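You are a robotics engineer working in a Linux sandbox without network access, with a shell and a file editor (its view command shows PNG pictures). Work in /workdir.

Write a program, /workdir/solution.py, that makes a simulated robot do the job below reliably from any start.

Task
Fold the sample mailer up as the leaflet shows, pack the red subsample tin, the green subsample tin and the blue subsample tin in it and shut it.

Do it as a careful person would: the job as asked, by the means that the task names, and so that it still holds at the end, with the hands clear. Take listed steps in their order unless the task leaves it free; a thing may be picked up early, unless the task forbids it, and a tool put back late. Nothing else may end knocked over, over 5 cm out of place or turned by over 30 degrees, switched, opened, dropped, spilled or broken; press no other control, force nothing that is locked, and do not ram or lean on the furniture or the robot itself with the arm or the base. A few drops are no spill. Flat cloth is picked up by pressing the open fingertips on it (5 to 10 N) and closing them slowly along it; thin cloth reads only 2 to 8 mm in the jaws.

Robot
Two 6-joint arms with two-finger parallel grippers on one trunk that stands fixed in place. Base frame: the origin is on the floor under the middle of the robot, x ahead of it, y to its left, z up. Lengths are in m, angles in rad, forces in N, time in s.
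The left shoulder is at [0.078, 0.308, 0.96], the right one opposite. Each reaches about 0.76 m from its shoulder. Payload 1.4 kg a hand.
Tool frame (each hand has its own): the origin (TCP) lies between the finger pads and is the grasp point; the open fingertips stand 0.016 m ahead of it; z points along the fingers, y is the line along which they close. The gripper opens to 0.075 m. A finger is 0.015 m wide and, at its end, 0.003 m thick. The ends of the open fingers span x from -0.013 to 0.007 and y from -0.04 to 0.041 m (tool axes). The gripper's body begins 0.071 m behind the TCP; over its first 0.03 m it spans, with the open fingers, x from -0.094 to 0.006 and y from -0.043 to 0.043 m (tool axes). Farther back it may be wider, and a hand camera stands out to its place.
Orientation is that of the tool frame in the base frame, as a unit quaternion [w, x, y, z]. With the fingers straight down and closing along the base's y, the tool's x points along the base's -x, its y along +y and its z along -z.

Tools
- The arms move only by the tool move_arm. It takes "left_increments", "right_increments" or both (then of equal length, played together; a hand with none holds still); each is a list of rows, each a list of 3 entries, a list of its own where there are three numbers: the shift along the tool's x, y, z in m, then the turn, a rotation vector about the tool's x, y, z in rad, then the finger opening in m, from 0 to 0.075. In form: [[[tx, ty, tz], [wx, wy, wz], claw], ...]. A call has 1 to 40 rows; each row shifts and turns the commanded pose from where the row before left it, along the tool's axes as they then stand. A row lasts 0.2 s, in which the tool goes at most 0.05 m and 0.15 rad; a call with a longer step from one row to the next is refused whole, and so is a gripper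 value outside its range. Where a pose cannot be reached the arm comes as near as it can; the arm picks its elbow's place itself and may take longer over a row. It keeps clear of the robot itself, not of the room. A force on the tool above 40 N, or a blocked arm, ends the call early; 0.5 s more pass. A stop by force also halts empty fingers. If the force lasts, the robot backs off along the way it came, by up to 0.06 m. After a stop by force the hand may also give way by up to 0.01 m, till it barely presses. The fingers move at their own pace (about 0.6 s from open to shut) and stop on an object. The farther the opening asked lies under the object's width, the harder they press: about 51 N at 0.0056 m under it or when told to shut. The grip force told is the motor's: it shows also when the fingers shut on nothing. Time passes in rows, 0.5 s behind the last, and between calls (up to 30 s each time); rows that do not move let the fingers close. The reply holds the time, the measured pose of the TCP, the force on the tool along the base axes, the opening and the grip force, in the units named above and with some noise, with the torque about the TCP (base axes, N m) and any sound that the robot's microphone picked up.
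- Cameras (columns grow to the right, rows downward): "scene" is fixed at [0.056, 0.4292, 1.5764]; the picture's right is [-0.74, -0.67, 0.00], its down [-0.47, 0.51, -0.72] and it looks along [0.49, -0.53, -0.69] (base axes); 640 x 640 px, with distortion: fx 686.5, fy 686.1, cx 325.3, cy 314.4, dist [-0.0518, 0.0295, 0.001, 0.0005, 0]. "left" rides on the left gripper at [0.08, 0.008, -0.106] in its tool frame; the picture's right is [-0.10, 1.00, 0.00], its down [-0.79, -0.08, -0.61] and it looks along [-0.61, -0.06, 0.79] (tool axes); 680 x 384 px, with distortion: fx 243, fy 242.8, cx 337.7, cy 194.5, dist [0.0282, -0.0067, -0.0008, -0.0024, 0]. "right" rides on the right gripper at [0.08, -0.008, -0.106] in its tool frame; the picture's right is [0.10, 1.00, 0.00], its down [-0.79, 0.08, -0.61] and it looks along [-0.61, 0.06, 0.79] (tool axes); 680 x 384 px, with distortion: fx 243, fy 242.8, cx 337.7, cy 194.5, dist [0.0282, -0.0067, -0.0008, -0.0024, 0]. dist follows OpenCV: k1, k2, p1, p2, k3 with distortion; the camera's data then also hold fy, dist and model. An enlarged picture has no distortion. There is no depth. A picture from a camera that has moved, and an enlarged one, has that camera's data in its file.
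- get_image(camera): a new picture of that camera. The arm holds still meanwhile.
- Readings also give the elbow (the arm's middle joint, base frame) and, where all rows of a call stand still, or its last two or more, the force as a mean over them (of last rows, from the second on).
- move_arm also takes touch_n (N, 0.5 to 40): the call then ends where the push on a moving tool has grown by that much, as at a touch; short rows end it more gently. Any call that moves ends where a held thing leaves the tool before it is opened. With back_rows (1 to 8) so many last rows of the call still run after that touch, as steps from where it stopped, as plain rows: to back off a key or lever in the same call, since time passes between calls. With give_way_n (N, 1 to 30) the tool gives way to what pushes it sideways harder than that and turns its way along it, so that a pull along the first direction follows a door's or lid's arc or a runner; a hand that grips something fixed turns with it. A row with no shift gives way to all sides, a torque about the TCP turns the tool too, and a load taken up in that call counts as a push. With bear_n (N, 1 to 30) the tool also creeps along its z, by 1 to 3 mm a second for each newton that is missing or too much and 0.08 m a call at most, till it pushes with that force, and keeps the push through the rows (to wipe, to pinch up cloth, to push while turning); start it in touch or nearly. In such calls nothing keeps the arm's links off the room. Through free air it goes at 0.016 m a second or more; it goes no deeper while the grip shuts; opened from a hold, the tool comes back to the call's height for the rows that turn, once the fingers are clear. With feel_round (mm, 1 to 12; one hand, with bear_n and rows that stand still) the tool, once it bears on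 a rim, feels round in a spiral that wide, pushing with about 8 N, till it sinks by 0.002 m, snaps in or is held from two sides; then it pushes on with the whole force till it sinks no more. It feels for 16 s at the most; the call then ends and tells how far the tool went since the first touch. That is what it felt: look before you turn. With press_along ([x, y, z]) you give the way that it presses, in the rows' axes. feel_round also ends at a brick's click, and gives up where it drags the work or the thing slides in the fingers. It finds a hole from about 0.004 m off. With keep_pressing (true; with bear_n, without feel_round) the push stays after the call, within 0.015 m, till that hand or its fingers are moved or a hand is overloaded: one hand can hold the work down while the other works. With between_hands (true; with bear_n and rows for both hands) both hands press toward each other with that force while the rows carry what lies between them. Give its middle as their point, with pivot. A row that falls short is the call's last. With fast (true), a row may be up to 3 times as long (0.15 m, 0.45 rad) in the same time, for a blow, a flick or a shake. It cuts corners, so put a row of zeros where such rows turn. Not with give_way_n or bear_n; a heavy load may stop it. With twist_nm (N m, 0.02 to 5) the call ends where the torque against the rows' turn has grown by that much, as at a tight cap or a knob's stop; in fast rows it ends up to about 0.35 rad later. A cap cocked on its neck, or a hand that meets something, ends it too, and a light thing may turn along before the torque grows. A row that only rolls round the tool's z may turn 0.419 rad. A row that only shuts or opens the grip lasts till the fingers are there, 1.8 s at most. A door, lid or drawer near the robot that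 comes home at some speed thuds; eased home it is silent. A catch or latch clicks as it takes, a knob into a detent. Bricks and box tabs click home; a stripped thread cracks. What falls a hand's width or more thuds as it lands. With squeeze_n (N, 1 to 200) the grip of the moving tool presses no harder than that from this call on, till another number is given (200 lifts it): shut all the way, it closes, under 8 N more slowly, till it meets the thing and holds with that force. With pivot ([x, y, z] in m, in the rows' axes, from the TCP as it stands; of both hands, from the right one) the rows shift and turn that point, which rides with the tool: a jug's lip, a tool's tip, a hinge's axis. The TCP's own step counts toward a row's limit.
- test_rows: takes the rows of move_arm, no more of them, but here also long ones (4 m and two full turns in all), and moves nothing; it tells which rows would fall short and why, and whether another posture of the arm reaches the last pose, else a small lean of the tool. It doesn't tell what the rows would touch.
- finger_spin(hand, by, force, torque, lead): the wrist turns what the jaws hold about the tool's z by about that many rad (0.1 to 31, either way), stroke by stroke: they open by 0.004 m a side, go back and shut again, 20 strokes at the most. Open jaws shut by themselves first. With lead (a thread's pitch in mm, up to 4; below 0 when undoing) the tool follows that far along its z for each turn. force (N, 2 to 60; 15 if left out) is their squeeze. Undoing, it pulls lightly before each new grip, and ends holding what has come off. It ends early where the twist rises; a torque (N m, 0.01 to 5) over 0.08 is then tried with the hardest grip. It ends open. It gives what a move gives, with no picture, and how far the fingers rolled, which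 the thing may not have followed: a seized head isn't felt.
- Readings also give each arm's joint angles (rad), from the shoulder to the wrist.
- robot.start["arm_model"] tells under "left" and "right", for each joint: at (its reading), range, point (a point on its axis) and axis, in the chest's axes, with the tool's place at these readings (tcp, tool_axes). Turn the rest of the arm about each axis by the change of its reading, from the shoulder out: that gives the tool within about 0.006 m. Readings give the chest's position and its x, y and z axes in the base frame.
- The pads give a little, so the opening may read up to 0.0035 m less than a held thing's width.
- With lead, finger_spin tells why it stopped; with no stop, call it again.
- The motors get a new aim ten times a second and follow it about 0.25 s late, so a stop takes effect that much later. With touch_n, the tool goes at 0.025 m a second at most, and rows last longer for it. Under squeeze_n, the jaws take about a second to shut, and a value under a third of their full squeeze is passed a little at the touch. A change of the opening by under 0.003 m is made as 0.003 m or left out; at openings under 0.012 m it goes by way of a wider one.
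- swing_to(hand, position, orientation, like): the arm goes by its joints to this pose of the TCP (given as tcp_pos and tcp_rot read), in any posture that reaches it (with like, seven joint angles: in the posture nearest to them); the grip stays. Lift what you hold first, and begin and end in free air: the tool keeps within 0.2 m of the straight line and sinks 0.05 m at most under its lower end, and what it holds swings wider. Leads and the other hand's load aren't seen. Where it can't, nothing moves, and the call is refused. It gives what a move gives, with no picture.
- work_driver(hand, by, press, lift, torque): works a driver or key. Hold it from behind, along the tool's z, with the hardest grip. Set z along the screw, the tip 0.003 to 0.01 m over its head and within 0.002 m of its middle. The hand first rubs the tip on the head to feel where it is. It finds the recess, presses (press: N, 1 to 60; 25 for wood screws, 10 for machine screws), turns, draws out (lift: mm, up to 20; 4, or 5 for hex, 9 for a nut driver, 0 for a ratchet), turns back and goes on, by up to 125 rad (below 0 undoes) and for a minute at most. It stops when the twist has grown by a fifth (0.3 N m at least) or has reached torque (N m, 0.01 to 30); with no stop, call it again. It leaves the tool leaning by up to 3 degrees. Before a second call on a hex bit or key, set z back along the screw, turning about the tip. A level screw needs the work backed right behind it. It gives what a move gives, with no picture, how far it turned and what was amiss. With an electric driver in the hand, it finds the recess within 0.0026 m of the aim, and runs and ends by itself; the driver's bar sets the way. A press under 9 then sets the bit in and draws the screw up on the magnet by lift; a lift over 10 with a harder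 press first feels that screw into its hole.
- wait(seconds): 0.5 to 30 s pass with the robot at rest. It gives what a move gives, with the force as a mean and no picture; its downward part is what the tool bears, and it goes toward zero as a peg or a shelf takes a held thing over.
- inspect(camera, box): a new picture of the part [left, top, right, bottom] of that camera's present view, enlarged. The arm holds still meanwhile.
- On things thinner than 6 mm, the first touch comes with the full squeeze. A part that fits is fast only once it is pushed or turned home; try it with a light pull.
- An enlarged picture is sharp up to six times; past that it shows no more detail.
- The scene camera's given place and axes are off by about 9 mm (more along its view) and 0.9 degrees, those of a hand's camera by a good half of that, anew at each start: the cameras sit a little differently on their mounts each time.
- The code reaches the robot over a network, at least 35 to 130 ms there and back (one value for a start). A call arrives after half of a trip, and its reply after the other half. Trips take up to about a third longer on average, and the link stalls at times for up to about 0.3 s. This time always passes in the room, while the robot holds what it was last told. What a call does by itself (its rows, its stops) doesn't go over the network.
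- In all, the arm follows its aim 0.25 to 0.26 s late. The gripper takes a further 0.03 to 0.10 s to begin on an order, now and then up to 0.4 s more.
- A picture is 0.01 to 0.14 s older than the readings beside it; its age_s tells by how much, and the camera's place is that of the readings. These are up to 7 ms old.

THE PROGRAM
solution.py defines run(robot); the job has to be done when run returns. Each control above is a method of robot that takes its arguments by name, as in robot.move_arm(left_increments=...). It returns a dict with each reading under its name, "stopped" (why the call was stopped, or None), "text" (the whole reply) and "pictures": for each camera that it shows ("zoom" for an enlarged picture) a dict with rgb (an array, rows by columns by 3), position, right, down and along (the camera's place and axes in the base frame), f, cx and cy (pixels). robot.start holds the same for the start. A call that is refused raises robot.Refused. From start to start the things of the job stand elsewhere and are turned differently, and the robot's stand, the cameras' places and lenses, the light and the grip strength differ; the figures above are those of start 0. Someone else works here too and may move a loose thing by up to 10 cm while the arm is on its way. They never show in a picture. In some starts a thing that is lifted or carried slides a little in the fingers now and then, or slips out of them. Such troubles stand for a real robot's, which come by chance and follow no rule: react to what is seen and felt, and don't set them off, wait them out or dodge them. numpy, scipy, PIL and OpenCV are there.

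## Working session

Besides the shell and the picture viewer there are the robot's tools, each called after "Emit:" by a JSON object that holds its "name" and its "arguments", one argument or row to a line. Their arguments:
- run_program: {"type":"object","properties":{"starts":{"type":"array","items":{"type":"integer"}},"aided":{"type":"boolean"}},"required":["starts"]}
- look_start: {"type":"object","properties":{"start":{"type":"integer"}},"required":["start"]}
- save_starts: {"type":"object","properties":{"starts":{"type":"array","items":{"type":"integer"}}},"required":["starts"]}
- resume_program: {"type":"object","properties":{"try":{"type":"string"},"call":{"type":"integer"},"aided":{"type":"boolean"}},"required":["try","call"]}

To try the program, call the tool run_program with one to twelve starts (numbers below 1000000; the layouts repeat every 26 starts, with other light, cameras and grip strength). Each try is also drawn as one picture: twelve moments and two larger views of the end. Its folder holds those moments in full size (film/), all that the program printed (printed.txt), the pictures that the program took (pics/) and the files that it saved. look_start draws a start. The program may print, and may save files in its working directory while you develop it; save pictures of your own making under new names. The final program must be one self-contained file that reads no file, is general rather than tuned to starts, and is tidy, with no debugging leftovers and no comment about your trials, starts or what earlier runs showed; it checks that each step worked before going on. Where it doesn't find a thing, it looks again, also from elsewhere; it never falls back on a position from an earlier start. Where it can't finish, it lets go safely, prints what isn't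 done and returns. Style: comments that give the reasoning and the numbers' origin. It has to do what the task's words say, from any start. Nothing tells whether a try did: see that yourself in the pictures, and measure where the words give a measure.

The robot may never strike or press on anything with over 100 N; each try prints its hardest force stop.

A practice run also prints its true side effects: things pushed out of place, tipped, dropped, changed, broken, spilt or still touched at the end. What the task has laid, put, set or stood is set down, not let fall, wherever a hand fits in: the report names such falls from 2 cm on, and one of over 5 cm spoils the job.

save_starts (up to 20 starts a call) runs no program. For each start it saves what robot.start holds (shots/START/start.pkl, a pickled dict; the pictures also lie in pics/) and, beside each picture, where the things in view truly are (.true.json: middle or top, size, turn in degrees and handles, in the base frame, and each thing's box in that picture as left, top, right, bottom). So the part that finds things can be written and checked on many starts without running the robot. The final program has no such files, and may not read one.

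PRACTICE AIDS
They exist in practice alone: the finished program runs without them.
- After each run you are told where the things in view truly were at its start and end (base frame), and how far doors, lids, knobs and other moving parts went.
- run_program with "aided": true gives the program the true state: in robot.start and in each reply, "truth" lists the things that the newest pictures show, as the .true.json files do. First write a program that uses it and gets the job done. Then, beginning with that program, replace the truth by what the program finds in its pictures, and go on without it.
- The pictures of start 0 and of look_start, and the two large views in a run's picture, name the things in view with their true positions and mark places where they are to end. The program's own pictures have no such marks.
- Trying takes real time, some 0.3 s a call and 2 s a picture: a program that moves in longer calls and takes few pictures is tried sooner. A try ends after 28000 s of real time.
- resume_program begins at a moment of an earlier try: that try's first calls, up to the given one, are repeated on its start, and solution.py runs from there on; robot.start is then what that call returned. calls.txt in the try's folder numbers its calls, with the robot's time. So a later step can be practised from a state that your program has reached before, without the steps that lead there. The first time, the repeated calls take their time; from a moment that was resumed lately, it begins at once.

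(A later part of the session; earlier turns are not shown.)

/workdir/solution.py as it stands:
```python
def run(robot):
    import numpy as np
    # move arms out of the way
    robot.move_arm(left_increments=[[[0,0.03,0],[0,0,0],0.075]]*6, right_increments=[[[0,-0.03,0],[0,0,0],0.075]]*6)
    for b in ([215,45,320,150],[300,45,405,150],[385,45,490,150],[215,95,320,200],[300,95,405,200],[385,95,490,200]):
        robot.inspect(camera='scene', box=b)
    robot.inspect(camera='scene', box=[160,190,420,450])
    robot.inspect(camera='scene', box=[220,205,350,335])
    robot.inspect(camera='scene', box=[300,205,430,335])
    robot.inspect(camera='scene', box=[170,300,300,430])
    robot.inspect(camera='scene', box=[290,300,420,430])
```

View /workdir/v/rect.png

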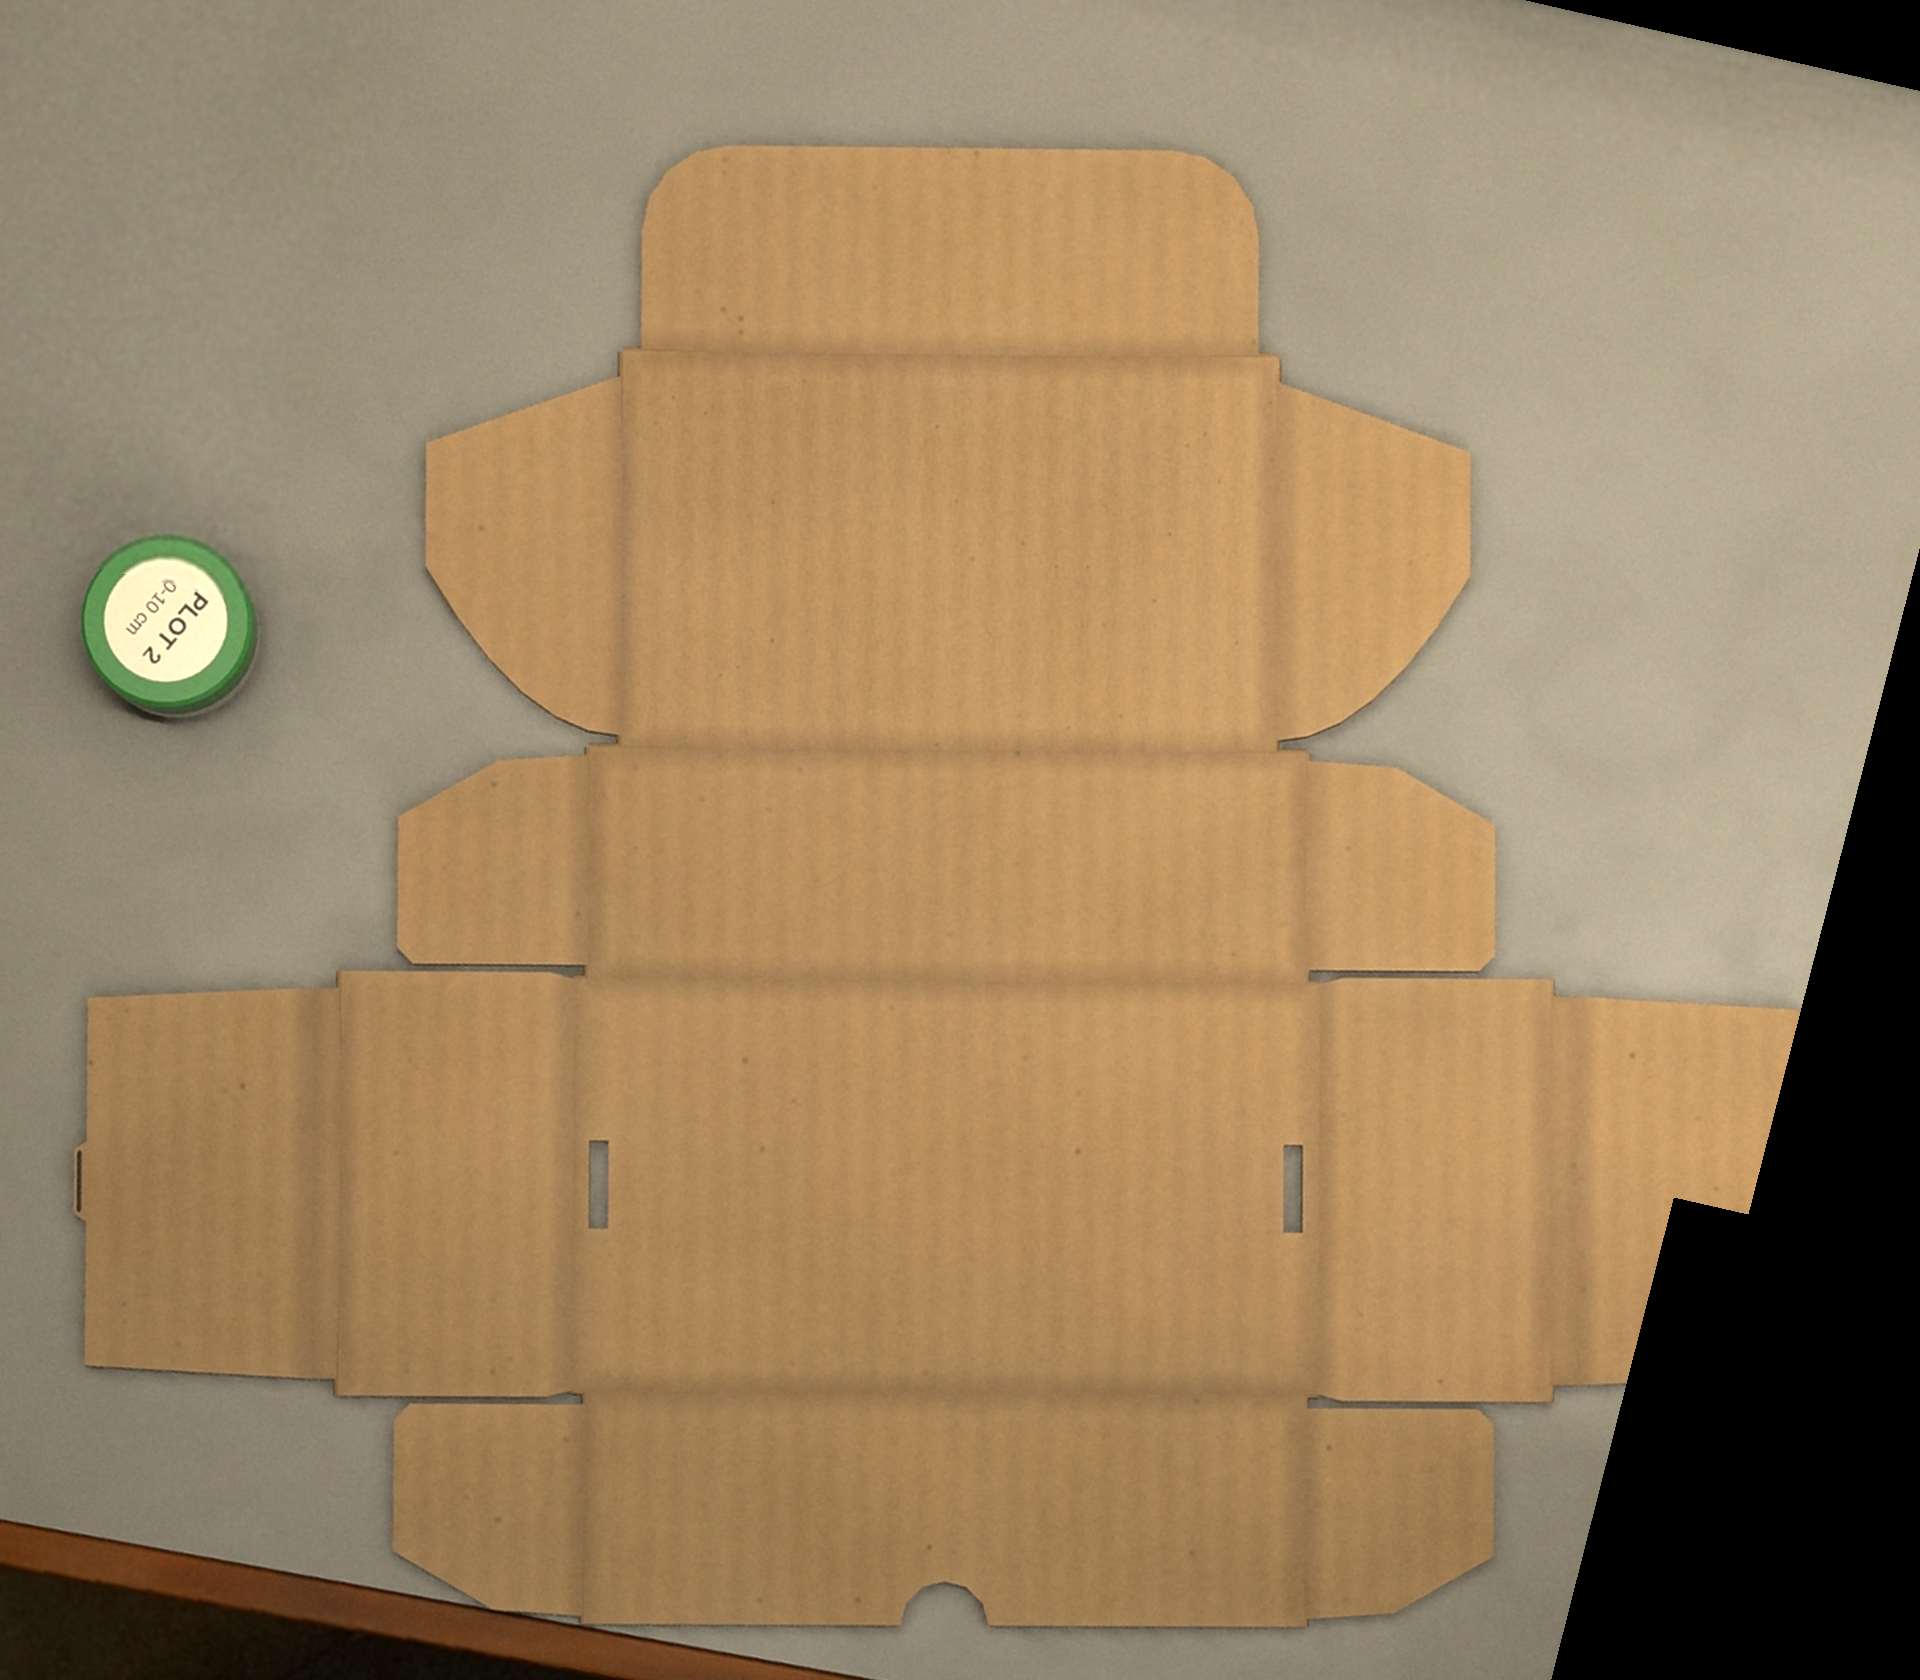

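```bash
cd /workdir; cat > base.py <<'E'
import numpy as np, cv2, math, json, pickle
from scipy.spatial.transform import Rotation as Rot

def quat_to_R(q):
    return Rot.from_quat([q[1], q[2], q[3], q[0]]).as_matrix()
def R_to_quat(R):
    q = Rot.from_matrix(R).as_quat(); return [float(q[3]), float(q[0]), float(q[1]), float(q[2])]
def rot(axis, deg):
    axis = {'x': (1,0,0), 'y': (0,1,0), 'z': (0,0,1)}.get(axis, axis) if isinstance(axis, str) else axis
    a = np.asarray(axis, float); return Rot.from_rotvec(a/np.linalg.norm(a)*np.radians(deg)).as_matrix()
DOWN = np.diag([-1.0, 1.0, -1.0])
def project(pic,P):
    P=np.asarray(P,float)-pic['position']
    z=P@pic['along']; x=P@pic['right']/z; y=P@pic['down']/z
    if pic.get('dist') is not None:
        k1,k2,p1,p2,k3=pic['dist']; r2=x*x+y*y; g=1+k1*r2+k2*r2*r2+k3*r2**3
        x,y=x*g+2*p1*x*y+p2*(r2+2*x*x), y*g+p1*(r2+2*y*y)+2*p2*x*y
    return np.stack([pic['cx']+pic['f']*x,pic['cy']+pic.get('fy',pic['f'])*y],-1)

class Rig:
    def __init__(s, robot, state=None):
        s.robot = robot; s.last = robot.start
        s.cmd = {}; s.grip = {}
        for h in ('left', 'right'):
            s.cmd[h] = s.pose(h); s.grip[h] = s.last[h + '_gripper_width']
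        s.scene = None
    def pose(s, h):
        return np.array(s.last[h + '_tcp_pos'], float), quat_to_R(s.last[h + '_tcp_rot'])
    def show(s, tag='', hands=('left','right')):
        for h in hands:
            p, R = s.pose(h); cp, cR = s.cmd[h]
            e = np.degrees(Rot.from_matrix(R @ cR.T).as_rotvec())
            print(f"{tag} t={s.last['time']:.1f} {h[0]} p={np.round(p*1000,1)} err={np.round((p-cp)*1000,1)} rerr={np.round(e,1)} F={s.last[h+'_ft_force']} T={s.last[h+'_ft_torque']} w={s.last[h+'_gripper_width']} g={s.last[h+'_gripper_force']} stop={s.last.get('stopped')}")
    def move(s, left=None, right=None, step=0.03, turn=0.12, hold=0, **kw):
        """each hand: list of (p, R, grip) way points; None keeps"""
        paths = {h: (w if isinstance(w, list) else [w]) for h, w in (('left', left), ('right', right)) if w is not None}
        n = max(len(w) for w in paths.values())
        rows = {h: [] for h in paths}
        cur = {h: (s.cmd[h][0], s.cmd[h][1], s.grip[h]) for h in paths}
        poses = {h: [] for h in paths}
        for i in range(n):
            goal = {}; k = 1
            for h, w in paths.items():
                p, R, g = w[min(i, len(w) - 1)]
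                goal[h] = (cur[h][0] if p is None else np.asarray(p, float), cur[h][1] if R is None else R, cur[h][2] if g is None else g)
                k = max(k, math.ceil(np.linalg.norm(goal[h][0] - cur[h][0]) / step - 1e-6), math.ceil(Rot.from_matrix(cur[h][1].T @ goal[h][1]).magnitude() / turn - 1e-6))
            for h in paths:
                p0, R0, g0 = cur[h]; p1, R1, g1 = goal[h]
                w = Rot.from_matrix(R0.T @ R1).as_rotvec() / k
                R = R0
                for j in range(k):
                    g = g0 + (g1 - g0) * (j + 1) / k
                    rows[h].append([(R.T @ (p1 - p0) / k).tolist(), w.tolist(), float(min(max(g,0),0.075))])
                    R = R @ Rot.from_rotvec(w).as_matrix()
                    poses[h].append((p0 + (p1 - p0) * (j + 1) / k, R, g))
                cur[h] = goal[h]
        for h in paths:
            for _ in range(hold):
                rows[h].append([[0,0,0],[0,0,0],float(cur[h][2])]); poses[h].append(cur[h])
        N = len(next(iter(rows.values())))
        for a in range(0, N, 40):
            s.last = s.robot.move_arm(**{h + '_increments': r[a:a + 40] for h, r in rows.items()}, **kw)
            for h in paths:
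                p, R, g = poses[h][min(a + 40, N) - 1]
                s.cmd[h] = (p, R); s.grip[h] = g
            if s.last['stopped']:
                print('STOPPED', s.last['stopped'])
                break
        return s.last
    def zoom(s, P, size, camera='scene'):
        pic = s.scene
        uv = project(pic, P); r = size/2*pic['f']/((np.asarray(P)-pic['position'])@pic['along'])
        r = min(r, 319)
        u = min(max(uv[0], r), 639-r); v = min(max(uv[1], r), 639-r)
        rep = s.robot.inspect(camera=camera, box=[int(u-r), int(v-r), int(u-r)+int(2*r), int(v-r)+int(2*r)])
        return rep
E
cat > e.py <<'E'
def run(robot):
    g = Rig(robot); g.scene = robot.start['pictures']['scene']
    g.show('start')
    for i in range(3):
        g.move(right=(None,None,None)); g.show('zero',['right'])
    print(g.last['text']); print(g.last.keys())
    p0=g.cmd['right'][0].copy()
    for i in range(3):
        g.move(right=([0.45,-0.15,0.85],DOWN,None)); g.show('a',['right'])
        g.move(right=(p0,DOWN,None)); g.show('b',['right'])
    P=np.array([0.42,-0.2,0.88])
    for yaw,w in ((0,0.075),(0,0.0),(45,0.0),(90,0.0),(90,0.075),(-45,0.075),(-90,0.075),(-90,0)):
        g.move(right=(P,rot('z',yaw)@DOWN,w),hold=3); g.show(f'yaw{yaw}',['right'])
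        g.zoom(P+[0,0,0.06],0.25)
    r=robot.get_image(camera='right'); print(r['text']); print(r.keys())
E
cat base.py e.py > solution.py
```

```text
(no output)
```

Emit:
{"name": "run_program", "arguments": {
  "starts": [2],
  "aided": true
}}

```text
start 2: the program ran to its end; ended at 38 s after 26 calls; force stops 0; side effects: none; picture: runs/005_start2/film.png
truly, at the start (base frame, m): sample mailer middle [0.401, -0.128, 0.741], turned -103.0 degrees; subsample tin middle [0.583, 0.07, 0.749], turned -150.0 degrees; sample mailer inside top [0.405, -0.129, 0.743], turned -103.0 degrees; subsample tin middle [0.53, 0.172, 0.749], turned 168.0 degrees; subsample tin middle [0.588, -0.329, 0.749], turned 92.0 degrees; sample mailer right front ear middle [0.298, -0.219, 0.741], turned to -0.0 degrees (shut 90.0, open 0.0); sample mailer front wall middle [0.323, -0.11, 0.741], turned to 0.0 degrees (shut 90.0, open 0.0); sample mailer right outer wall middle [0.373, -0.247, 0.741], turned to -0.0 degrees (shut 90.0, open 0.0); sample mailer right wall top middle [0.365, -0.279, 0.741], turned to -0.0 degrees (shut 90.0, open 0.0); sample mailer right inner wall middle [0.358, -0.309, 0.741], turned to -0.0 degrees (shut 90.0, open 0.0); sample mailer left front ear middle [0.35, 0.0, 0.741], turned to -0.0 degrees (shut 90.0, open 0.0); sample mailer right back ear middle [0.452, -0.256, 0.741], turned to 0.0 degrees (shut 90.0, open 0.0); sample mailer back wall middle [0.479, -0.147, 0.741], turned to -0.0 degrees (shut 90.0, open 0.0); sample mailer left outer wall middle [0.429, -0.009, 0.741], turned to -0.0 degrees (shut 90.0, open 0.0); sample mailer left wall top middle [0.437, 0.023, 0.741], turned to -0.0 degrees (shut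 90.0, open 0.0); sample mailer left back ear middle [0.504, -0.037, 0.741], turned to 0.0 degrees (shut 90.0, open 0.0)
truly, at the end (base frame, m): sample mailer middle [0.401, -0.128, 0.741], turned -103.0 degrees; subsample tin middle [0.583, 0.07, 0.749], turned -150.0 degrees; sample mailer inside top [0.405, -0.129, 0.743], turned -103.0 degrees; subsample tin middle [0.53, 0.172, 0.749], turned 168.0 degrees; subsample tin middle [0.588, -0.329, 0.749], turned 92.0 degrees; sample mailer right outer wall middle [0.373, -0.247, 0.741], turned to -0.0 degrees (shut 90.0, open 0.0); sample mailer right back ear middle [0.452, -0.256, 0.741], turned to 0.0 degrees (shut 90.0, open 0.0); sample mailer back wall middle [0.479, -0.147, 0.741], turned to -0.0 degrees (shut 90.0, open 0.0); sample mailer right wall top middle [0.365, -0.279, 0.741], turned to -0.0 degrees (shut 90.0, open 0.0); sample mailer right front ear middle [0.298, -0.219, 0.741], turned to -0.0 degrees (shut 90.0, open 0.0); sample mailer front wall middle [0.323, -0.11, 0.741], turned to 0.0 degrees (shut 90.0, open 0.0); sample mailer right inner wall middle [0.358, -0.309, 0.741], turned to -0.0 degrees (shut 90.0, open 0.0); sample mailer right lid wing middle [0.533, -0.265, 0.741], turned to 0.0 degrees (shut 90.0, open 0.0); sample mailer lid middle [0.556, -0.165, 0.741], turned to -0.0 degrees (shut 90.0, open 0.0); sample mailer left back ear middle [0.504, -0.037, 0.741], turned to 0.0 degrees (shut 90.0, open 0.0); sample mailer left outer wall middle [0.429, -0.009, 0.741], turned to -0.0 degrees (shut 90.0, open 0.0)
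truly, parts that move: sample mailer right front ear turns from 90 (shut) to 0 (open) degrees: -0 at the start, -0 to -0 on the way, -0 at the end; sample mailer front wall turns from 90 (shut) to 0 (open) degrees: 0 at the start, 0 to 0 on the way, 0 at the end; sample mailer right outer wall turns from 90 (shut) to 0 (open) degrees: -0 at the start, -0 to -0 on the way, -0 at the end; sample mailer right wall top turns from 90 (shut) to 0 (open) degrees: -0 at the start, -0 to -0 on the way, -0 at the end; sample mailer right inner wall turns from 90 (shut) to 0 (open) degrees: -0 at the start, -0 to -0 on the way, -0 at the end; sample mailer left front ear turns from 90 (shut) to 0 (open) degrees: -0 at the start, -0 to -0 on the way, -0 at the end; sample mailer right back ear turns from 90 (shut) to 0 (open) degrees: 0 at the start, 0 to 0 on the way, 0 at the end; sample mailer back wall turns from 90 (shut) to 0 (open) degrees: -0 at the start, -0 to -0 on the way, -0 at the end
ce', 'left_mean force', 'left_ft_torque', 'left_gripper_width', 'left_gripper_force', 'left_joint angles', 'left_elbow', 'right_tcp_pos', 'right_tcp_rot', 'right_ft_force', 'right_mean force', 'right_ft_torque', 'right_gripper_width', 'right_gripper_force', 'right_joint angles', 'right_elbow', "right joints allow a turn about the tool's z of", 'chest position', 'chest axes', 'truth', 'pictures'])
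a t=4.6 r p=[ 441.6 -146.9  852.6] err=[-8.4  3.1  2.6] rerr=[ 0.2  1.1 -0.1] F=[-8.1, -2.0, -0.7] T=[0.04, 0.08, -0.05] w=0.075 g=0.0 stop=None
b t=6.8 r p=[ 298.4 -161.4 1017.8] err=[ 7.7  1.3 -2.5] rerr=[ 0.9 -0.2  0.7] F=[1.7, 0.3, 1.0] T=[0.09, -0.07, 0.05] w=0.075 g=0.1 stop=None
a t=9.0 r p=[ 440.3 -147.2  851.8] err=[-9.7  2.8  1.8] rerr=[ 0.3  1.1 -0.2] F=[-7.2, -1.7, -0.8] T=[0.0, 0.11, -0.06] w=0.075 g=0.0 stop=None
b t=11.2 r p=[ 298.1 -158.8 1019.6] err=[ 7.4  3.9 -0.7] rerr=[ 1.1 -0.8  0.7] F=[3.4, 0.6, 2.5] T=[0.06, -0.1, 0.05] w=0.075 g=0.1 stop=None
a t=13.4 r p=[ 443.1 -146.6  853.2] err=[-6.9  3.4  3.2] rerr=[ 0.3  1.  -0.3] F=[-7.5, -2.6, -0.8] T=[0.03, 0.13, -0.07] w=0.075 g=0.0 stop=None
b t=15.6 r p=[ 298.6 -157.8 1017.3] err=[ 7.9  4.9 -3. ] rerr=[ 0.9 -0.5  0.6] F=[3.0, -0.1, 2.5] T=[0.05, -0.09, 0.08] w=0.075 g=0.1 stop=None
yaw0 t=18.2 r p=[ 412.1 -196.9  883.7] err=[-7.9  3.1  3.7] rerr=[ 0.3  1.  -0.3] F=[-7.1, -0.4, -0.5] T=[0.01, 0.08, -0.04] w=0.075 g=0.1 stop=None
yaw0 t=20.5 r p=[ 413.8 -196.7  883.7] err=[-6.2  3.3  3.7] rerr=[ 0.5  0.6 -0.2] F=[-3.9, -0.2, 0.2] T=[0.05, 0.06, -0.06] w=0.0 g=36.0 stop=None
yaw45 t=23.2 r p=[ 421.8 -200.1  884.1] err=[ 1.8 -0.1  4.1] rerr=[ 0.5 -0.  -1. ] F=[3.3, -0.7, 0.6] T=[0.02, 0.05, -0.03] w=0.0 g=36.0 stop=None
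yaw90 t=25.9 r p=[ 419.2 -201.   873.3] err=[-0.8 -1.  -6.7] rerr=[-0.2  1.7 -1.1] F=[7.1, 1.7, 1.3] T=[0.0, 0.06, -0.03] w=0.0 g=36.1 stop=None
yaw90 t=28.2 r p=[ 418.6 -201.5  872.8] err=[-1.4 -1.5 -7.2] rerr=[-0.2  1.9 -1.3] F=[-1.9, -0.5, -1.3] T=[0.01, -0.02, 0.01] w=0.075 g=0.2 stop=None
yaw-45 t=33.5 r p=[ 418.  -196.1  874. ] err=[-2.   3.9 -6. ] rerr=[0.3 1.5 1.1] F=[7.3, 1.6, -0.6] T=[0.01, 0.06, 0.04] w=0.075 g=0.0 stop=None
yaw-90 t=36.2 r p=[ 418.5 -196.4  875.1] err=[-1.5  3.6 -4.9] rerr=[0.2 1.5 1. ] F=[7.1, 1.9, 0.9] T=[0.06, 0.09, 0.08] w=0.075 g=0.0 stop=None
yaw-90 t=38.1 r p=[ 418.3 -196.4  874.4] err=[-1.7  3.6 -5.6] rerr=[0.4 1.5 0.9] F=[6.2, 1.9, 0.9] T=[0.03, 0.05, 0.06] w=0.0 g=35.0 stop=None
taken
dict_keys(['stopped', 'text', 'taken', 'truth', 'pictures'])
```

```bash
cd /workdir; d=$(ls -d runs/* | tail -1); cat $d/printed.txt | cut -c1-400; cat $d/calls.txt; cat > mont.py <<'E'
import sys,glob
from PIL import Image, ImageDraw
d=sorted(glob.glob('runs/*'))[-1]
pat=sys.argv[1] if len(sys.argv)>1 else '*zoom'
cols=int(sys.argv[2]) if len(sys.argv)>2 else 4
sz=int(sys.argv[3]) if len(sys.argv)>3 else 480
sl=eval('slice('+sys.argv[4]+')') if len(sys.argv)>4 else slice(None)
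if len(sys.argv)>5: d=glob.glob('runs/'+sys.argv[5]+'*')[0]
f=sorted(sum([glob.glob(f'{d}/pics/{p}.png') for p in pat.split(',')],[]),key=lambda p:int(p.split('/')[-1].split('_')[0]))
f=[p for p in f if not p.split('/')[-1].startswith('000_')][sl]
ims=[Image.open(p) for p in f]
ims=[i.resize((sz,sz*i.size[1]//i.size[0]),Image.LANCZOS).point(lambda v:int(255*(v/255)**0.75)) for i in ims]
h=max(i.size[1] for i in ims)
W=Image.new('RGB',(cols*sz,h*((len(f)+cols-1)//cols)))
for i,(p,im) in enumerate(zip(f,ims)):
    ImageDraw.Draw(im).text((4,4),p.split('/')[-1],fill=(255,255,0))
    W.paste(im,((i%cols)*sz,(i//cols)*h))
W.save('v/m.png'); print(d,len(f))
E
python3 mont.py
```

```text
start t=0.0 l p=[282.8 427.  996.7] err=[0. 0. 0.] rerr=[0. 0. 0.] F=[0.7, 0.1, 0.5] T=[-0.03, 0.04, 0.01] w=0.075 g=0.0 stop=None
start t=0.0 r p=[ 290.7 -162.7 1020.3] err=[0. 0. 0.] rerr=[0. 0. 0.] F=[-0.5, 0.6, -0.1] T=[-0.01, 0.0, 0.01] w=0.075 g=0.0 stop=None
zero t=0.8 r p=[ 290.9 -162.7 1020.3] err=[0.2 0.  0. ] rerr=[0. 0. 0.] F=[0.3, 0.5, 0.0] T=[0.01, 0.0, 0.02] w=0.075 g=0.1 stop=None
zero t=1.6 r p=[ 290.9 -162.7 1020.3] err=[0.2 0.  0. ] rerr=[0. 0. 0.] F=[-0.1, 0.6, -0.1] T=[-0.03, -0.01, 0.03] w=0.075 g=0.1 stop=None
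zero t=2.4 r p=[ 290.9 -162.7 1020.3] err=[0.2 0.  0. ] rerr=[0. 0. 0.] F=[0.0, -0.4, -0.2] T=[-0.01, -0.01, -0.02] w=0.075 g=0.2 stop=None
time: 2.4
left_tcp_pos: [0.2827, 0.427, 0.9967]
left_tcp_rot: [-0.011, -0.006, 1.0, 0.004]
left_ft_force: [-0.4, 0.0, 0.2]
left_mean force: [0.2, 0.14, 0.32]
left_ft_torque: [-0.03, 0.03, -0.03]
left_gripper_width: 0.075
left_gripper_force: 0.0
left_joint angles: [-0.438, 0.106, 0.0, 1.651, 1.401, 1.587, -0.424]
left_elbow: [0.1041, 0.32, 1.223]
right_tcp_pos: [0.2909, -0.1627, 1.0203]
right_tcp_rot: [-0.003, -0.003, 1.0, 0.006]
right_ft_force: [0.0, -0.4, -0.2]
right_mean force: [-0.12, -0.19, 0.06]
right_ft_torque: [-0.01, -0.01, -0.02]
right_gripper_width: 0.075
right_gripper_force: 0.2
right_joint angles: [0.456, 0.145, 0.0, 1.51, 1.485, 1.557, 0.45]
right_elbow: [0.112, -0.274, 1.2211]
right joints allow a turn about the tool's z of: [1.571, -2.618]
chest position: [0.0001, -0.0, 0.9599]
chest axes: [[1.0, 0.0, 0.0], [0.0, 1.0, 0.0], [0.0, 0.0, 1.0]]
dict_keys(['stopped', 'text', 'time', 'left_tcp_pos', 'left_tcp_rot', 'left_ft_force', 'left_mean force', 'left_ft_torque', 'left_gripper_width', 'left_gripper_force', 'left_joint angles', 'left_elbow', 'right_tcp_pos', 'right_tcp_rot', 'right_ft_force', 'right_mean force', 'right_ft_torque', 'right_gripper_width', 'right_gripper_force', 'right_joint angles', 'right_elbow', "right joints allow a t
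a t=4.6 r p=[ 441.6 -146.9  852.6] err=[-8.4  3.1  2.6] rerr=[ 0.2  1.1 -0.1] F=[-8.1, -2.0, -0.7] T=[0.04, 0.08, -0.05] w=0.075 g=0.0 stop=None
b t=6.8 r p=[ 298.4 -161.4 1017.8] err=[ 7.7  1.3 -2.5] rerr=[ 0.9 -0.2  0.7] F=[1.7, 0.3, 1.0] T=[0.09, -0.07, 0.05] w=0.075 g=0.1 stop=None
a t=9.0 r p=[ 440.3 -147.2  851.8] err=[-9.7  2.8  1.8] rerr=[ 0.3  1.1 -0.2] F=[-7.2, -1.7, -0.8] T=[0.0, 0.11, -0.06] w=0.075 g=0.0 stop=None
b t=11.2 r p=[ 298.1 -158.8 1019.6] err=[ 7.4  3.9 -0.7] rerr=[ 1.1 -0.8  0.7] F=[3.4, 0.6, 2.5] T=[0.06, -0.1, 0.05] w=0.075 g=0.1 stop=None
a t=13.4 r p=[ 443.1 -146.6  853.2] err=[-6.9  3.4  3.2] rerr=[ 0.3  1.  -0.3] F=[-7.5, -2.6, -0.8] T=[0.03, 0.13, -0.07] w=0.075 g=0.0 stop=None
b t=15.6 r p=[ 298.6 -157.8 1017.3] err=[ 7.9  4.9 -3. ] rerr=[ 0.9 -0.5  0.6] F=[3.0, -0.1, 2.5] T=[0.05, -0.09, 0.08] w=0.075 g=0.1 stop=None
yaw0 t=18.2 r p=[ 412.1 -196.9  883.7] err=[-7.9  3.1  3.7] rerr=[ 0.3  1.  -0.3] F=[-7.1, -0.4, -0.5] T=[0.01, 0.08, -0.04] w=0.075 g=0.1 stop=None
yaw0 t=20.5 r p=[ 413.8 -196.7  883.7] err=[-6.2  3.3  3.7] rerr=[ 0.5  0.6 -0.2] F=[-3.9, -0.2, 0.2] T=[0.05, 0.06, -0.06] w=0.0 g=36.0 stop=None
yaw45 t=23.2 r p=[ 421.8 -200.1  884.1] err=[ 1.8 -0.1  4.1] rerr=[ 0.5 -0.  -1. ] F=[3.3, -0.7, 0.6] T=[0.02, 0.05, -0.03] w=0.0 g=36.0 stop=None
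yaw90 t=25.9 r p=[ 419.2 -201.   873.3] err=[-0.8 -1.  -6.7] rerr=[-0.2  1.7 -1.1] F=[7.1, 1.7, 1.3] T=[0.0, 0.06, -0.03] w=0.0 g=36.1 stop=None
yaw90 t=28.2 r p=[ 418.6 -201.5  872.8] err=[-1.4 -1.5 -7.2] rerr=[-0.2  1.9 -1.3] F=[-1.9, -0.5, -1.3] T=[0.01, -0.02, 0.01] w=0.075 g=0.2 stop=None
yaw-45 t=33.5 r p=[ 418.  -196.1  874. ] err=[-2.   3.9 -6. ] rerr=[0.3 1.5 1.1] F=[7.3, 1.6, -0.6] T=[0.01, 0.06, 0.04] w=0.075 g=0.0 stop=None
yaw-90 t=36.2 r p=[ 418.5 -196.4  875.1] err=[-1.5  3.6 -4.9] rerr=[0.2 1.5 1. ] F=[7.1, 1.9, 0.9] T=[0.06, 0.09, 0.08] w=0.075 g=0.0 stop=None
yaw-90 t=38.1 r p=[ 418.3 -196.4  874.4] err=[-1.7  3.6 -5.6] rerr=[0.4 1.5 0.9] F=[6.2, 1.9, 0.9] T=[0.03, 0.05, 0.06] w=0.0 g=35.0 stop=None
taken
dict_keys(['stopped', 'text', 'taken', 'truth', 'pictures'])
1 0.8 s move_arm
2 1.6 s move_arm
3 2.4 s move_arm
4 4.6 s move_arm
5 6.8 s move_arm
6 9.0 s move_arm
7 11.2 s move_arm
8 13.4 s move_arm
9 15.6 s move_arm
10 18.2 s move_arm
11 18.3 s inspect
12 20.5 s move_arm
13 20.6 s inspect
14 23.2 s move_arm
15 23.3 s inspect
16 25.9 s move_arm
17 26.0 s inspect
18 28.2 s move_arm
19 28.3 s inspect
20 33.5 s move_arm
21 33.6 s inspect
22 36.2 s move_arm
23 36.3 s inspect
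24 38.1 s move_arm
25 38.2 s inspect
26 38.3 s get_image
runs/005_start2 8
```

View /workdir/v/m.png

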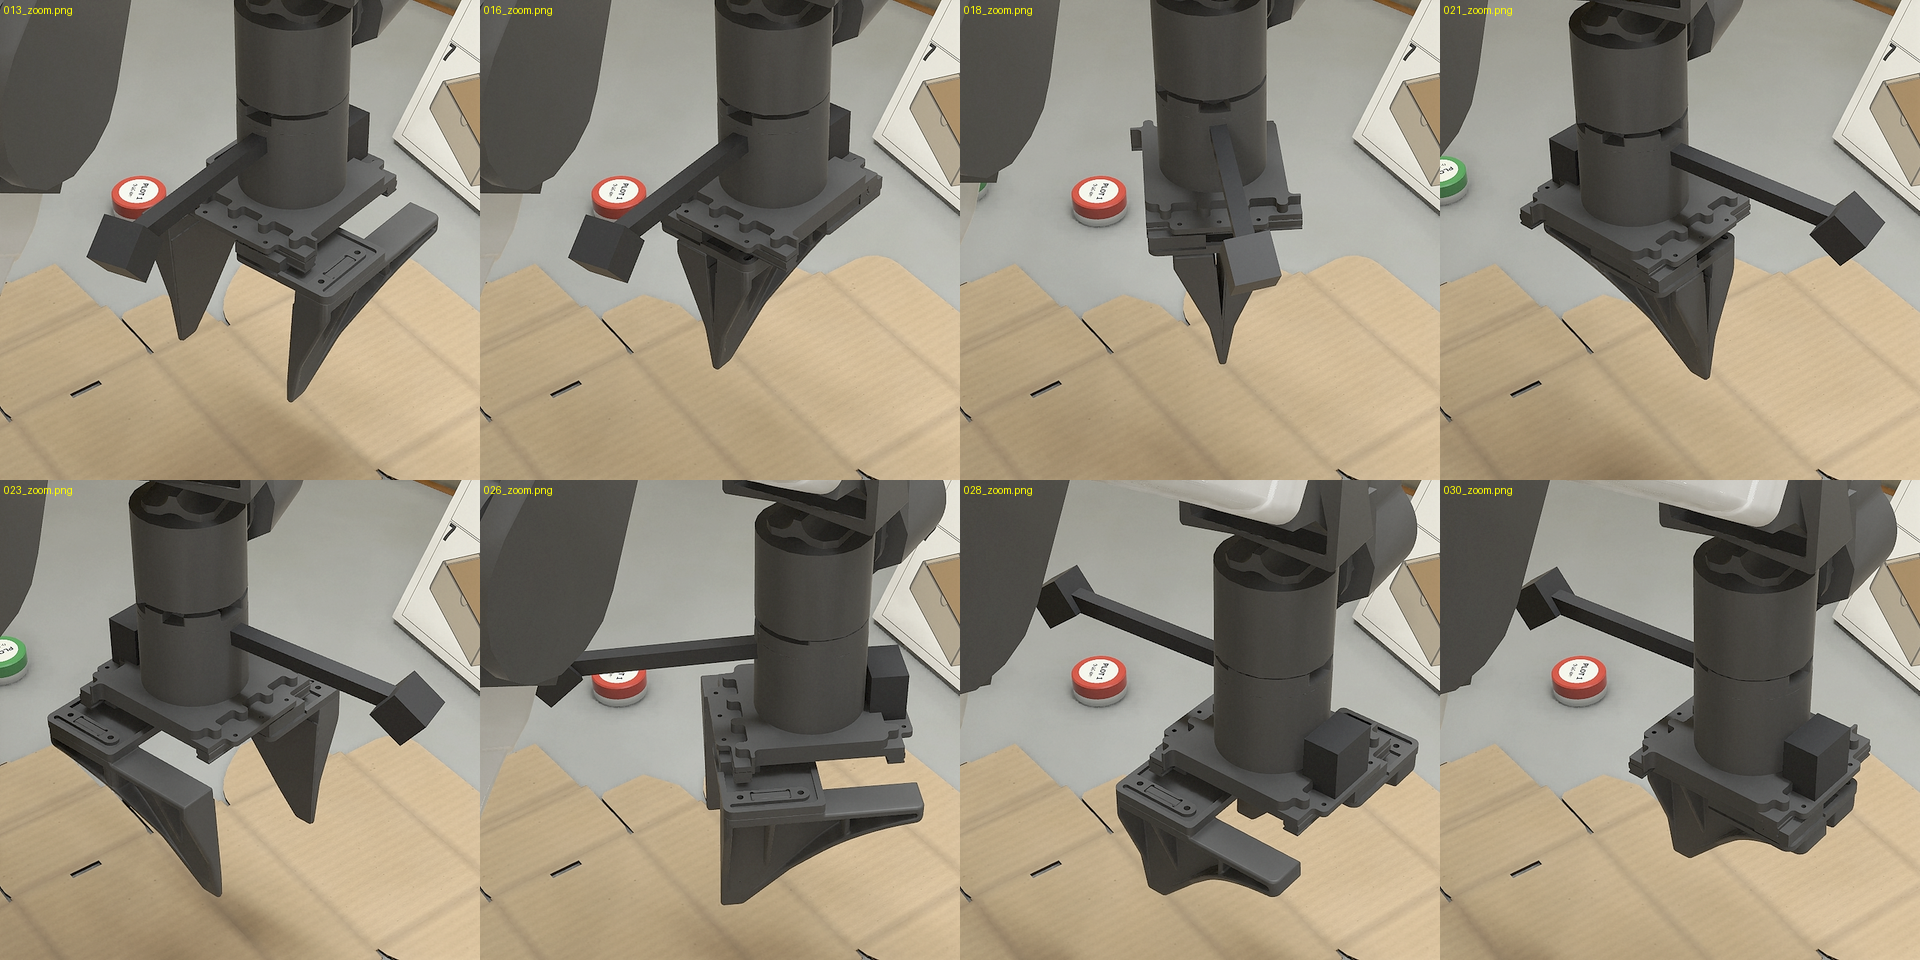

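```bash
cd /workdir; cat >> base.py <<'E'

def truth_mailer(rep):
    for t in rep['truth'] if isinstance(rep['truth'], list) else rep['truth']['things']:
        if t['name'] == 'sample mailer':
            return np.array(t['centre']), t['yaw']
def angles(rep):
    T = rep['truth'] if isinstance(rep['truth'], list) else rep['truth']['things']
    o = []
    for t in T:
        if t['name'] == 'sample mailer': o.insert(0, f"M{np.round(np.array(t['centre'])*1000).astype(int).tolist()} {t['yaw']} tilt{t.get('tilt')}")
        elif 'now' in t and abs(t['now']) > 0.5: o.append(''.join(w[0] for w in t['name'].split()[2:]) + f"={t['now']:.0f}")
    return ' '.join(o)
def settle(g, h, p, R, n=3, tol=0.001):
    p = np.asarray(p, float)
    for i in range(n):
        q, Q = g.pose(h)
        if np.linalg.norm(p - q) < tol: break
        g.move(**{h: (g.cmd[h][0] + (p - q), R @ Q.T @ g.cmd[h][1], None)})
E
cat > e.py <<'E'
def run(robot):
    g = Rig(robot); g.scene = robot.start['pictures']['scene']
    c,yaw = truth_mailer(robot.start); c[2]=0.74
    M = rot('z',yaw)
    W = lambda u,v,z: c + M@np.array([u,v,z])/1000
    RD = rot('z',yaw+90)@DOWN
    def look(tag,P,size=0.3):
        r=g.zoom(P,size); print(tag, angles(r))
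    def tcp(tip,R): return tip-0.016*R[:,2]
    RL = rot(M[:,1],-25)@RD
    RR = rot(M[:,1],50)@RD
    print(RL[:,2],RR[:,2])
    g.move(left=(tcp(W(0,0,30),RL),RL,0.0), right=(tcp(W(240,0,30),RR),RR,0.0))
    g.show('a')
    g.move(left=(tcp(W(0,0,-15),RL),RL,0.0),step=0.005,touch_n=4); g.show('touch',['left']); print(g.last['text'][:200])
    g.move(left=(None,None,None)); g.show('zero',['left'])
    g.move(right=(tcp(W(240,0,-15),RR),RR,0.0),step=0.005,touch_n=4); g.show('touch',['right'])
    g.move(right=(None,None,None)); g.show('zero',['right'])
    look('down',W(130,0,20),0.35)
    for h in ('left','right'):
        g.cmd[h]=g.pose(h)
    g.move(left=(g.cmd['left'][0]-[0,0,0.008],None,None)); g.show('press',['left'])
    for i in range(6):
        g.move(right=(g.cmd['right'][0]-M[:,0]*0.012,None,None),step=0.004); g.show('slide',['right'])
        look('s',W(170,0,20),0.2)
E
cat base.py e.py > solution.py
```

```text
(no output)
```

Emit:
{"name": "run_program", "arguments": {
  "starts": [2],
  "aided": true
}}

```text
start 2: the program ran to its end; ended at 20 s after 19 calls; force stops 0; side effects: mailer is still touched; mailer right inner is still touched; picture: runs/006_start2/film.png
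truly, at the start (base frame, m): sample mailer middle [0.401, -0.128, 0.741], turned -103.0 degrees; subsample tin middle [0.583, 0.07, 0.749], turned -150.0 degrees; sample mailer inside top [0.405, -0.129, 0.743], turned -103.0 degrees; subsample tin middle [0.53, 0.172, 0.749], turned 168.0 degrees; subsample tin middle [0.588, -0.329, 0.749], turned 92.0 degrees; sample mailer right front ear middle [0.298, -0.219, 0.741], turned to -0.0 degrees (shut 90.0, open 0.0); sample mailer front wall middle [0.323, -0.11, 0.741], turned to 0.0 degrees (shut 90.0, open 0.0); sample mailer right outer wall middle [0.373, -0.247, 0.741], turned to -0.0 degrees (shut 90.0, open 0.0); sample mailer right wall top middle [0.365, -0.279, 0.741], turned to -0.0 degrees (shut 90.0, open 0.0); sample mailer right inner wall middle [0.358, -0.309, 0.741], turned to -0.0 degrees (shut 90.0, open 0.0); sample mailer left front ear middle [0.35, 0.0, 0.741], turned to -0.0 degrees (shut 90.0, open 0.0); sample mailer right back ear middle [0.452, -0.256, 0.741], turned to 0.0 degrees (shut 90.0, open 0.0); sample mailer back wall middle [0.479, -0.147, 0.741], turned to -0.0 degrees (shut 90.0, open 0.0); sample mailer left outer wall middle [0.429, -0.009, 0.741], turned to -0.0 degrees (shut 90.0, open 0.0); sample mailer left wall top middle [0.437, 0.023, 0.741], turned to -0.0 degrees (shut 90.0, open 0.0); sample mailer left back ear middle [0.504, -0.037, 0.741], turned to 0.0 degrees (shut 90.0, open 0.0)
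truly, at the end (base frame, m): sample mailer middle [0.402, -0.126, 0.741], turned -103.0 degrees; subsample tin middle [0.583, 0.07, 0.749], turned -150.0 degrees; sample mailer inside top [0.406, -0.127, 0.743], turned -103.0 degrees; subsample tin middle [0.53, 0.172, 0.749], turned 168.0 degrees; subsample tin middle [0.588, -0.329, 0.749], turned 92.0 degrees; sample mailer right inner wall middle [0.359, -0.307, 0.741], turned to 0.0 degrees (shut 90.0, open 0.0); sample mailer right wall top middle [0.366, -0.276, 0.741], turned to -0.0 degrees (shut 90.0, open 0.0); sample mailer right outer wall middle [0.374, -0.245, 0.742], turned to 0.0 degrees (shut 90.0, open 0.0); sample mailer back wall middle [0.48, -0.144, 0.741], turned to 0.0 degrees (shut 90.0, open 0.0); sample mailer front wall middle [0.324, -0.107, 0.742], turned to 0.0 degrees (shut 90.0, open 0.0); sample mailer right front ear middle [0.299, -0.217, 0.742], turned to 0.0 degrees (shut 90.0, open 0.0); sample mailer right back ear middle [0.453, -0.253, 0.741], turned to 0.0 degrees (shut 90.0, open 0.0); sample mailer left outer wall middle [0.43, -0.007, 0.741], turned to 0.0 degrees (shut 90.0, open 0.0); sample mailer left back ear middle [0.505, -0.035, 0.742], turned to 0.0 degrees (shut 90.0, open 0.0); sample mailer left front ear middle [0.351, 0.002, 0.742], turned to 0.0 degrees (shut 90.0, open 0.0); sample mailer left wall top middle [0.437, 0.025, 0.742], turned to -0.0 degrees (shut 90.0, open 0.0)
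truly, parts that move: sample mailer right front ear turns from 90 (shut) to 0 (open) degrees: -0 at the start, -0 to -0 on the way, 0 at the end; sample mailer front wall turns from 90 (shut) to 0 (open) degrees: 0 at the start, 0 to 0 on the way, 0 at the end; sample mailer right outer wall turns from 90 (shut) to 0 (open) degrees: -0 at the start, -0 to -0 on the way, 0 at the end; sample mailer right wall top turns from 90 (shut) to 0 (open) degrees: -0 at the start, -0.1 to -0 on the way, -0 at the end; sample mailer right inner wall turns from 90 (shut) to 0 (open) degrees: -0 at the start, -0 to 0.1 on the way, 0 at the end; sample mailer left front ear turns from 90 (shut) to 0 (open) degrees: -0 at the start, -0 to -0 on the way, 0 at the end; sample mailer right back ear turns from 90 (shut) to 0 (open) degrees: 0 at the start, 0 to 0 on the way, 0 at the end; sample mailer back wall turns from 90 (shut) to 0 (open) degrees: -0 at the start, -0 to -0 on the way, 0 at the end
 -122.   760.3] err=[ 7.7 -0.6 20.8] rerr=[-0.1 -2.  -0.2] F=[1.1, -1.1, 0.4] T=[0.08, 0.0, -0.01] w=0.0 g=38.6 stop=stopped in row 9 (left hand): the force on the tool changed by as much as was asked; the commanded pose now lies on the row's line, as far along as the tool got
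time: 7.5
left_tcp_pos: [0.4102, -0.122, 0.7603]
left_tcp_rot: [-0.008, 0.116, 0.97, -0.214]
left_ft_force: [1.1, -1.1, 0.4]
left_ft_torque: [0.08, 0.0, -0.01]
left_gripper_width: 0.0
left_gripper_for
zero t=8.3 l p=[ 410.2 -122.1  760.4] err=[ 7.7 -0.7 20.9] rerr=[-0.1 -2.  -0.2] F=[0.1, 0.2, 1.3] T=[0.02, -0.04, 0.01] w=0.0 g=37.8 stop=None
STOPPED stopped in row 7 (right hand): the force on the tool changed by as much as was asked; the commanded pose now lies on the row's line, as far along as the tool got
touch t=10.3 r p=[ 340.1 -372.4  758.2] err=[-4.2  1.4 22.9] rerr=[-1.2  0.7  0.3] F=[1.8, -1.8, -2.4] T=[-0.01, -0.02, 0.02] w=0.0 g=38.6 stop=stopped in row 7 (right hand): the force on the tool changed by as much as was asked; the commanded pose now lies on the row's line, as far along as the tool got
zero t=11.1 r p=[ 340.  -372.8  758.3] err=[-4.3  1.  23. ] rerr=[-1.2  0.8  0.2] F=[0.2, 0.3, -1.9] T=[-0.03, -0.05, 0.0] w=0.0 g=38.7 stop=None
down M[401, -128, 741] -103.0 tilt0
press t=12.0 l p=[ 410.5 -121.7  760.3] err=[0.  0.3 7.8] rerr=[0. 0. 0.] F=[0.8, -1.0, 1.6] T=[0.06, 0.05, 0.04] w=0.0 g=38.8 stop=None
slide t=13.2 r p=[ 339.2 -363.2  758. ] err=[-3.5 -2.1 -0.3] rerr=[0.2 1.1 0.4] F=[3.6, -4.8, -3.5] T=[-0.04, 0.06, 0.05] w=0.0 g=39.1 stop=None
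s M[401, -128, 741] -103.0 tilt0
slide t=14.5 r p=[ 340.4 -353.7  757.9] err=[-5.  -4.3 -0.4] rerr=[-0.4  1.2  0.4] F=[3.4, -4.6, -2.9] T=[-0.07, 0.12, 0.05] w=0.0 g=38.3 stop=None
s M[401, -128, 741] -103.0 tilt0
slide t=15.8 r p=[ 343.9 -343.5  758. ] err=[-4.2 -5.8 -0.3] rerr=[-0.4  1.1  0.4] F=[2.9, -4.6, -2.7] T=[-0.02, 0.04, 0.07] w=0.0 g=39.0 stop=None
s M[401, -128, 741] -103.0 tilt0
slide t=17.1 r p=[ 347.  -331.1  758. ] err=[-3.8 -5.1 -0.3] rerr=[-0.4  1.2  0.2] F=[1.6, -3.9, -2.2] T=[-0.05, 0.08, 0.06] w=0.0 g=38.5 stop=None
s M[401, -127, 741] -103.0 tilt0
slide t=18.4 r p=[ 350.5 -320.2  758. ] err=[-3.  -5.9 -0.3] rerr=[-0.5  1.1  0.1] F=[3.0, -5.0, -2.3] T=[-0.06, 0.03, 0.05] w=0.0 g=38.5 stop=None
s M[402, -126, 741] -103.0 tilt0
slide t=19.8 r p=[ 353.  -308.1  758.1] err=[-3.2 -5.5 -0.2] rerr=[-0.4  1.1  0.1] F=[3.9, -3.7, -2.3] T=[-0.06, 0.0, 0.04] w=0.0 g=38.4 stop=None
s M[402, -126, 741] -103.0 tilt0
```

```bash
cd /workdir; d=$(ls -d runs/* | tail -1); cat $d/printed.txt | cut -c1-300; python3 mont.py
```

```text
[-0.09506842 -0.41178658 -0.90630779] [ 0.17232251  0.74641077 -0.64278761]
a t=4.8 l p=[ 413.2 -124.1  794.7] err=[10.7 -2.7 10.2] rerr=[-1.  -3.4 -0.3] F=[-7.7, 6.3, -0.1] T=[0.01, -0.18, -0.07] w=0.0 g=38.5 stop=None
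a t=4.8 r p=[ 342.7 -375.4  778.3] err=[-1.6 -1.6 -2. ] rerr=[-2.   0.4  0. ] F=[-3.5, 4.4, 1.5] T=[-0.12, 0.02, -0.03] w=0.0 g=38.9 stop=None
STOPPED stopped in row 9 (left hand): the force on the tool changed by as much as was asked; the commanded pose now lies on the row's line, as far along as the tool got
touch t=7.5 l p=[ 410.2 -122.   760.3] err=[ 7.7 -0.6 20.8] rerr=[-0.1 -2.  -0.2] F=[1.1, -1.1, 0.4] T=[0.08, 0.0, -0.01] w=0.0 g=38.6 stop=stopped in row 9 (left hand): the force on the tool changed by as much as was asked; the commanded pose now lies on the row's line, as far along as the tool got
time: 7.5
left_tcp_pos: [0.4102, -0.122, 0.7603]
left_tcp_rot: [-0.008, 0.116, 0.97, -0.214]
left_ft_force: [1.1, -1.1, 0.4]
left_ft_torque: [0.08, 0.0, -0.01]
left_gripper_width: 0.0
left_gripper_for
zero t=8.3 l p=[ 410.2 -122.1  760.4] err=[ 7.7 -0.7 20.9] rerr=[-0.1 -2.  -0.2] F=[0.1, 0.2, 1.3] T=[0.02, -0.04, 0.01] w=0.0 g=37.8 stop=None
STOPPED stopped in row 7 (right hand): the force on the tool changed by as much as was asked; the commanded pose now lies on the row's line, as far along as the tool got
touch t=10.3 r p=[ 340.1 -372.4  758.2] err=[-4.2  1.4 22.9] rerr=[-1.2  0.7  0.3] F=[1.8, -1.8, -2.4] T=[-0.01, -0.02, 0.02] w=0.0 g=38.6 stop=stopped in row 7 (right hand): the force on the tool changed by as much as was asked; the commanded pose now lies on the row's line, as far along as the too
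zero t=11.1 r p=[ 340.  -372.8  758.3] err=[-4.3  1.  23. ] rerr=[-1.2  0.8  0.2] F=[0.2, 0.3, -1.9] T=[-0.03, -0.05, 0.0] w=0.0 g=38.7 stop=None
down M[401, -128, 741] -103.0 tilt0
press t=12.0 l p=[ 410.5 -121.7  760.3] err=[0.  0.3 7.8] rerr=[0. 0. 0.] F=[0.8, -1.0, 1.6] T=[0.06, 0.05, 0.04] w=0.0 g=38.8 stop=None
slide t=13.2 r p=[ 339.2 -363.2  758. ] err=[-3.5 -2.1 -0.3] rerr=[0.2 1.1 0.4] F=[3.6, -4.8, -3.5] T=[-0.04, 0.06, 0.05] w=0.0 g=39.1 stop=None
s M[401, -128, 741] -103.0 tilt0
slide t=14.5 r p=[ 340.4 -353.7  757.9] err=[-5.  -4.3 -0.4] rerr=[-0.4  1.2  0.4] F=[3.4, -4.6, -2.9] T=[-0.07, 0.12, 0.05] w=0.0 g=38.3 stop=None
s M[401, -128, 741] -103.0 tilt0
slide t=15.8 r p=[ 343.9 -343.5  758. ] err=[-4.2 -5.8 -0.3] rerr=[-0.4  1.1  0.4] F=[2.9, -4.6, -2.7] T=[-0.02, 0.04, 0.07] w=0.0 g=39.0 stop=None
s M[401, -128, 741] -103.0 tilt0
slide t=17.1 r p=[ 347.  -331.1  758. ] err=[-3.8 -5.1 -0.3] rerr=[-0.4  1.2  0.2] F=[1.6, -3.9, -2.2] T=[-0.05, 0.08, 0.06] w=0.0 g=38.5 stop=None
s M[401, -127, 741] -103.0 tilt0
slide t=18.4 r p=[ 350.5 -320.2  758. ] err=[-3.  -5.9 -0.3] rerr=[-0.5  1.1  0.1] F=[3.0, -5.0, -2.3] T=[-0.06, 0.03, 0.05] w=0.0 g=38.5 stop=None
s M[402, -126, 741] -103.0 tilt0
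slide t=19.8 r p=[ 353.  -308.1  758.1] err=[-3.2 -5.5 -0.2] rerr=[-0.4  1.1  0.1] F=[3.9, -3.7, -2.3] T=[-0.06, 0.0, 0.04] w=0.0 g=38.4 stop=None
s M[402, -126, 741] -103.0 tilt0
runs/006_start2 7
```

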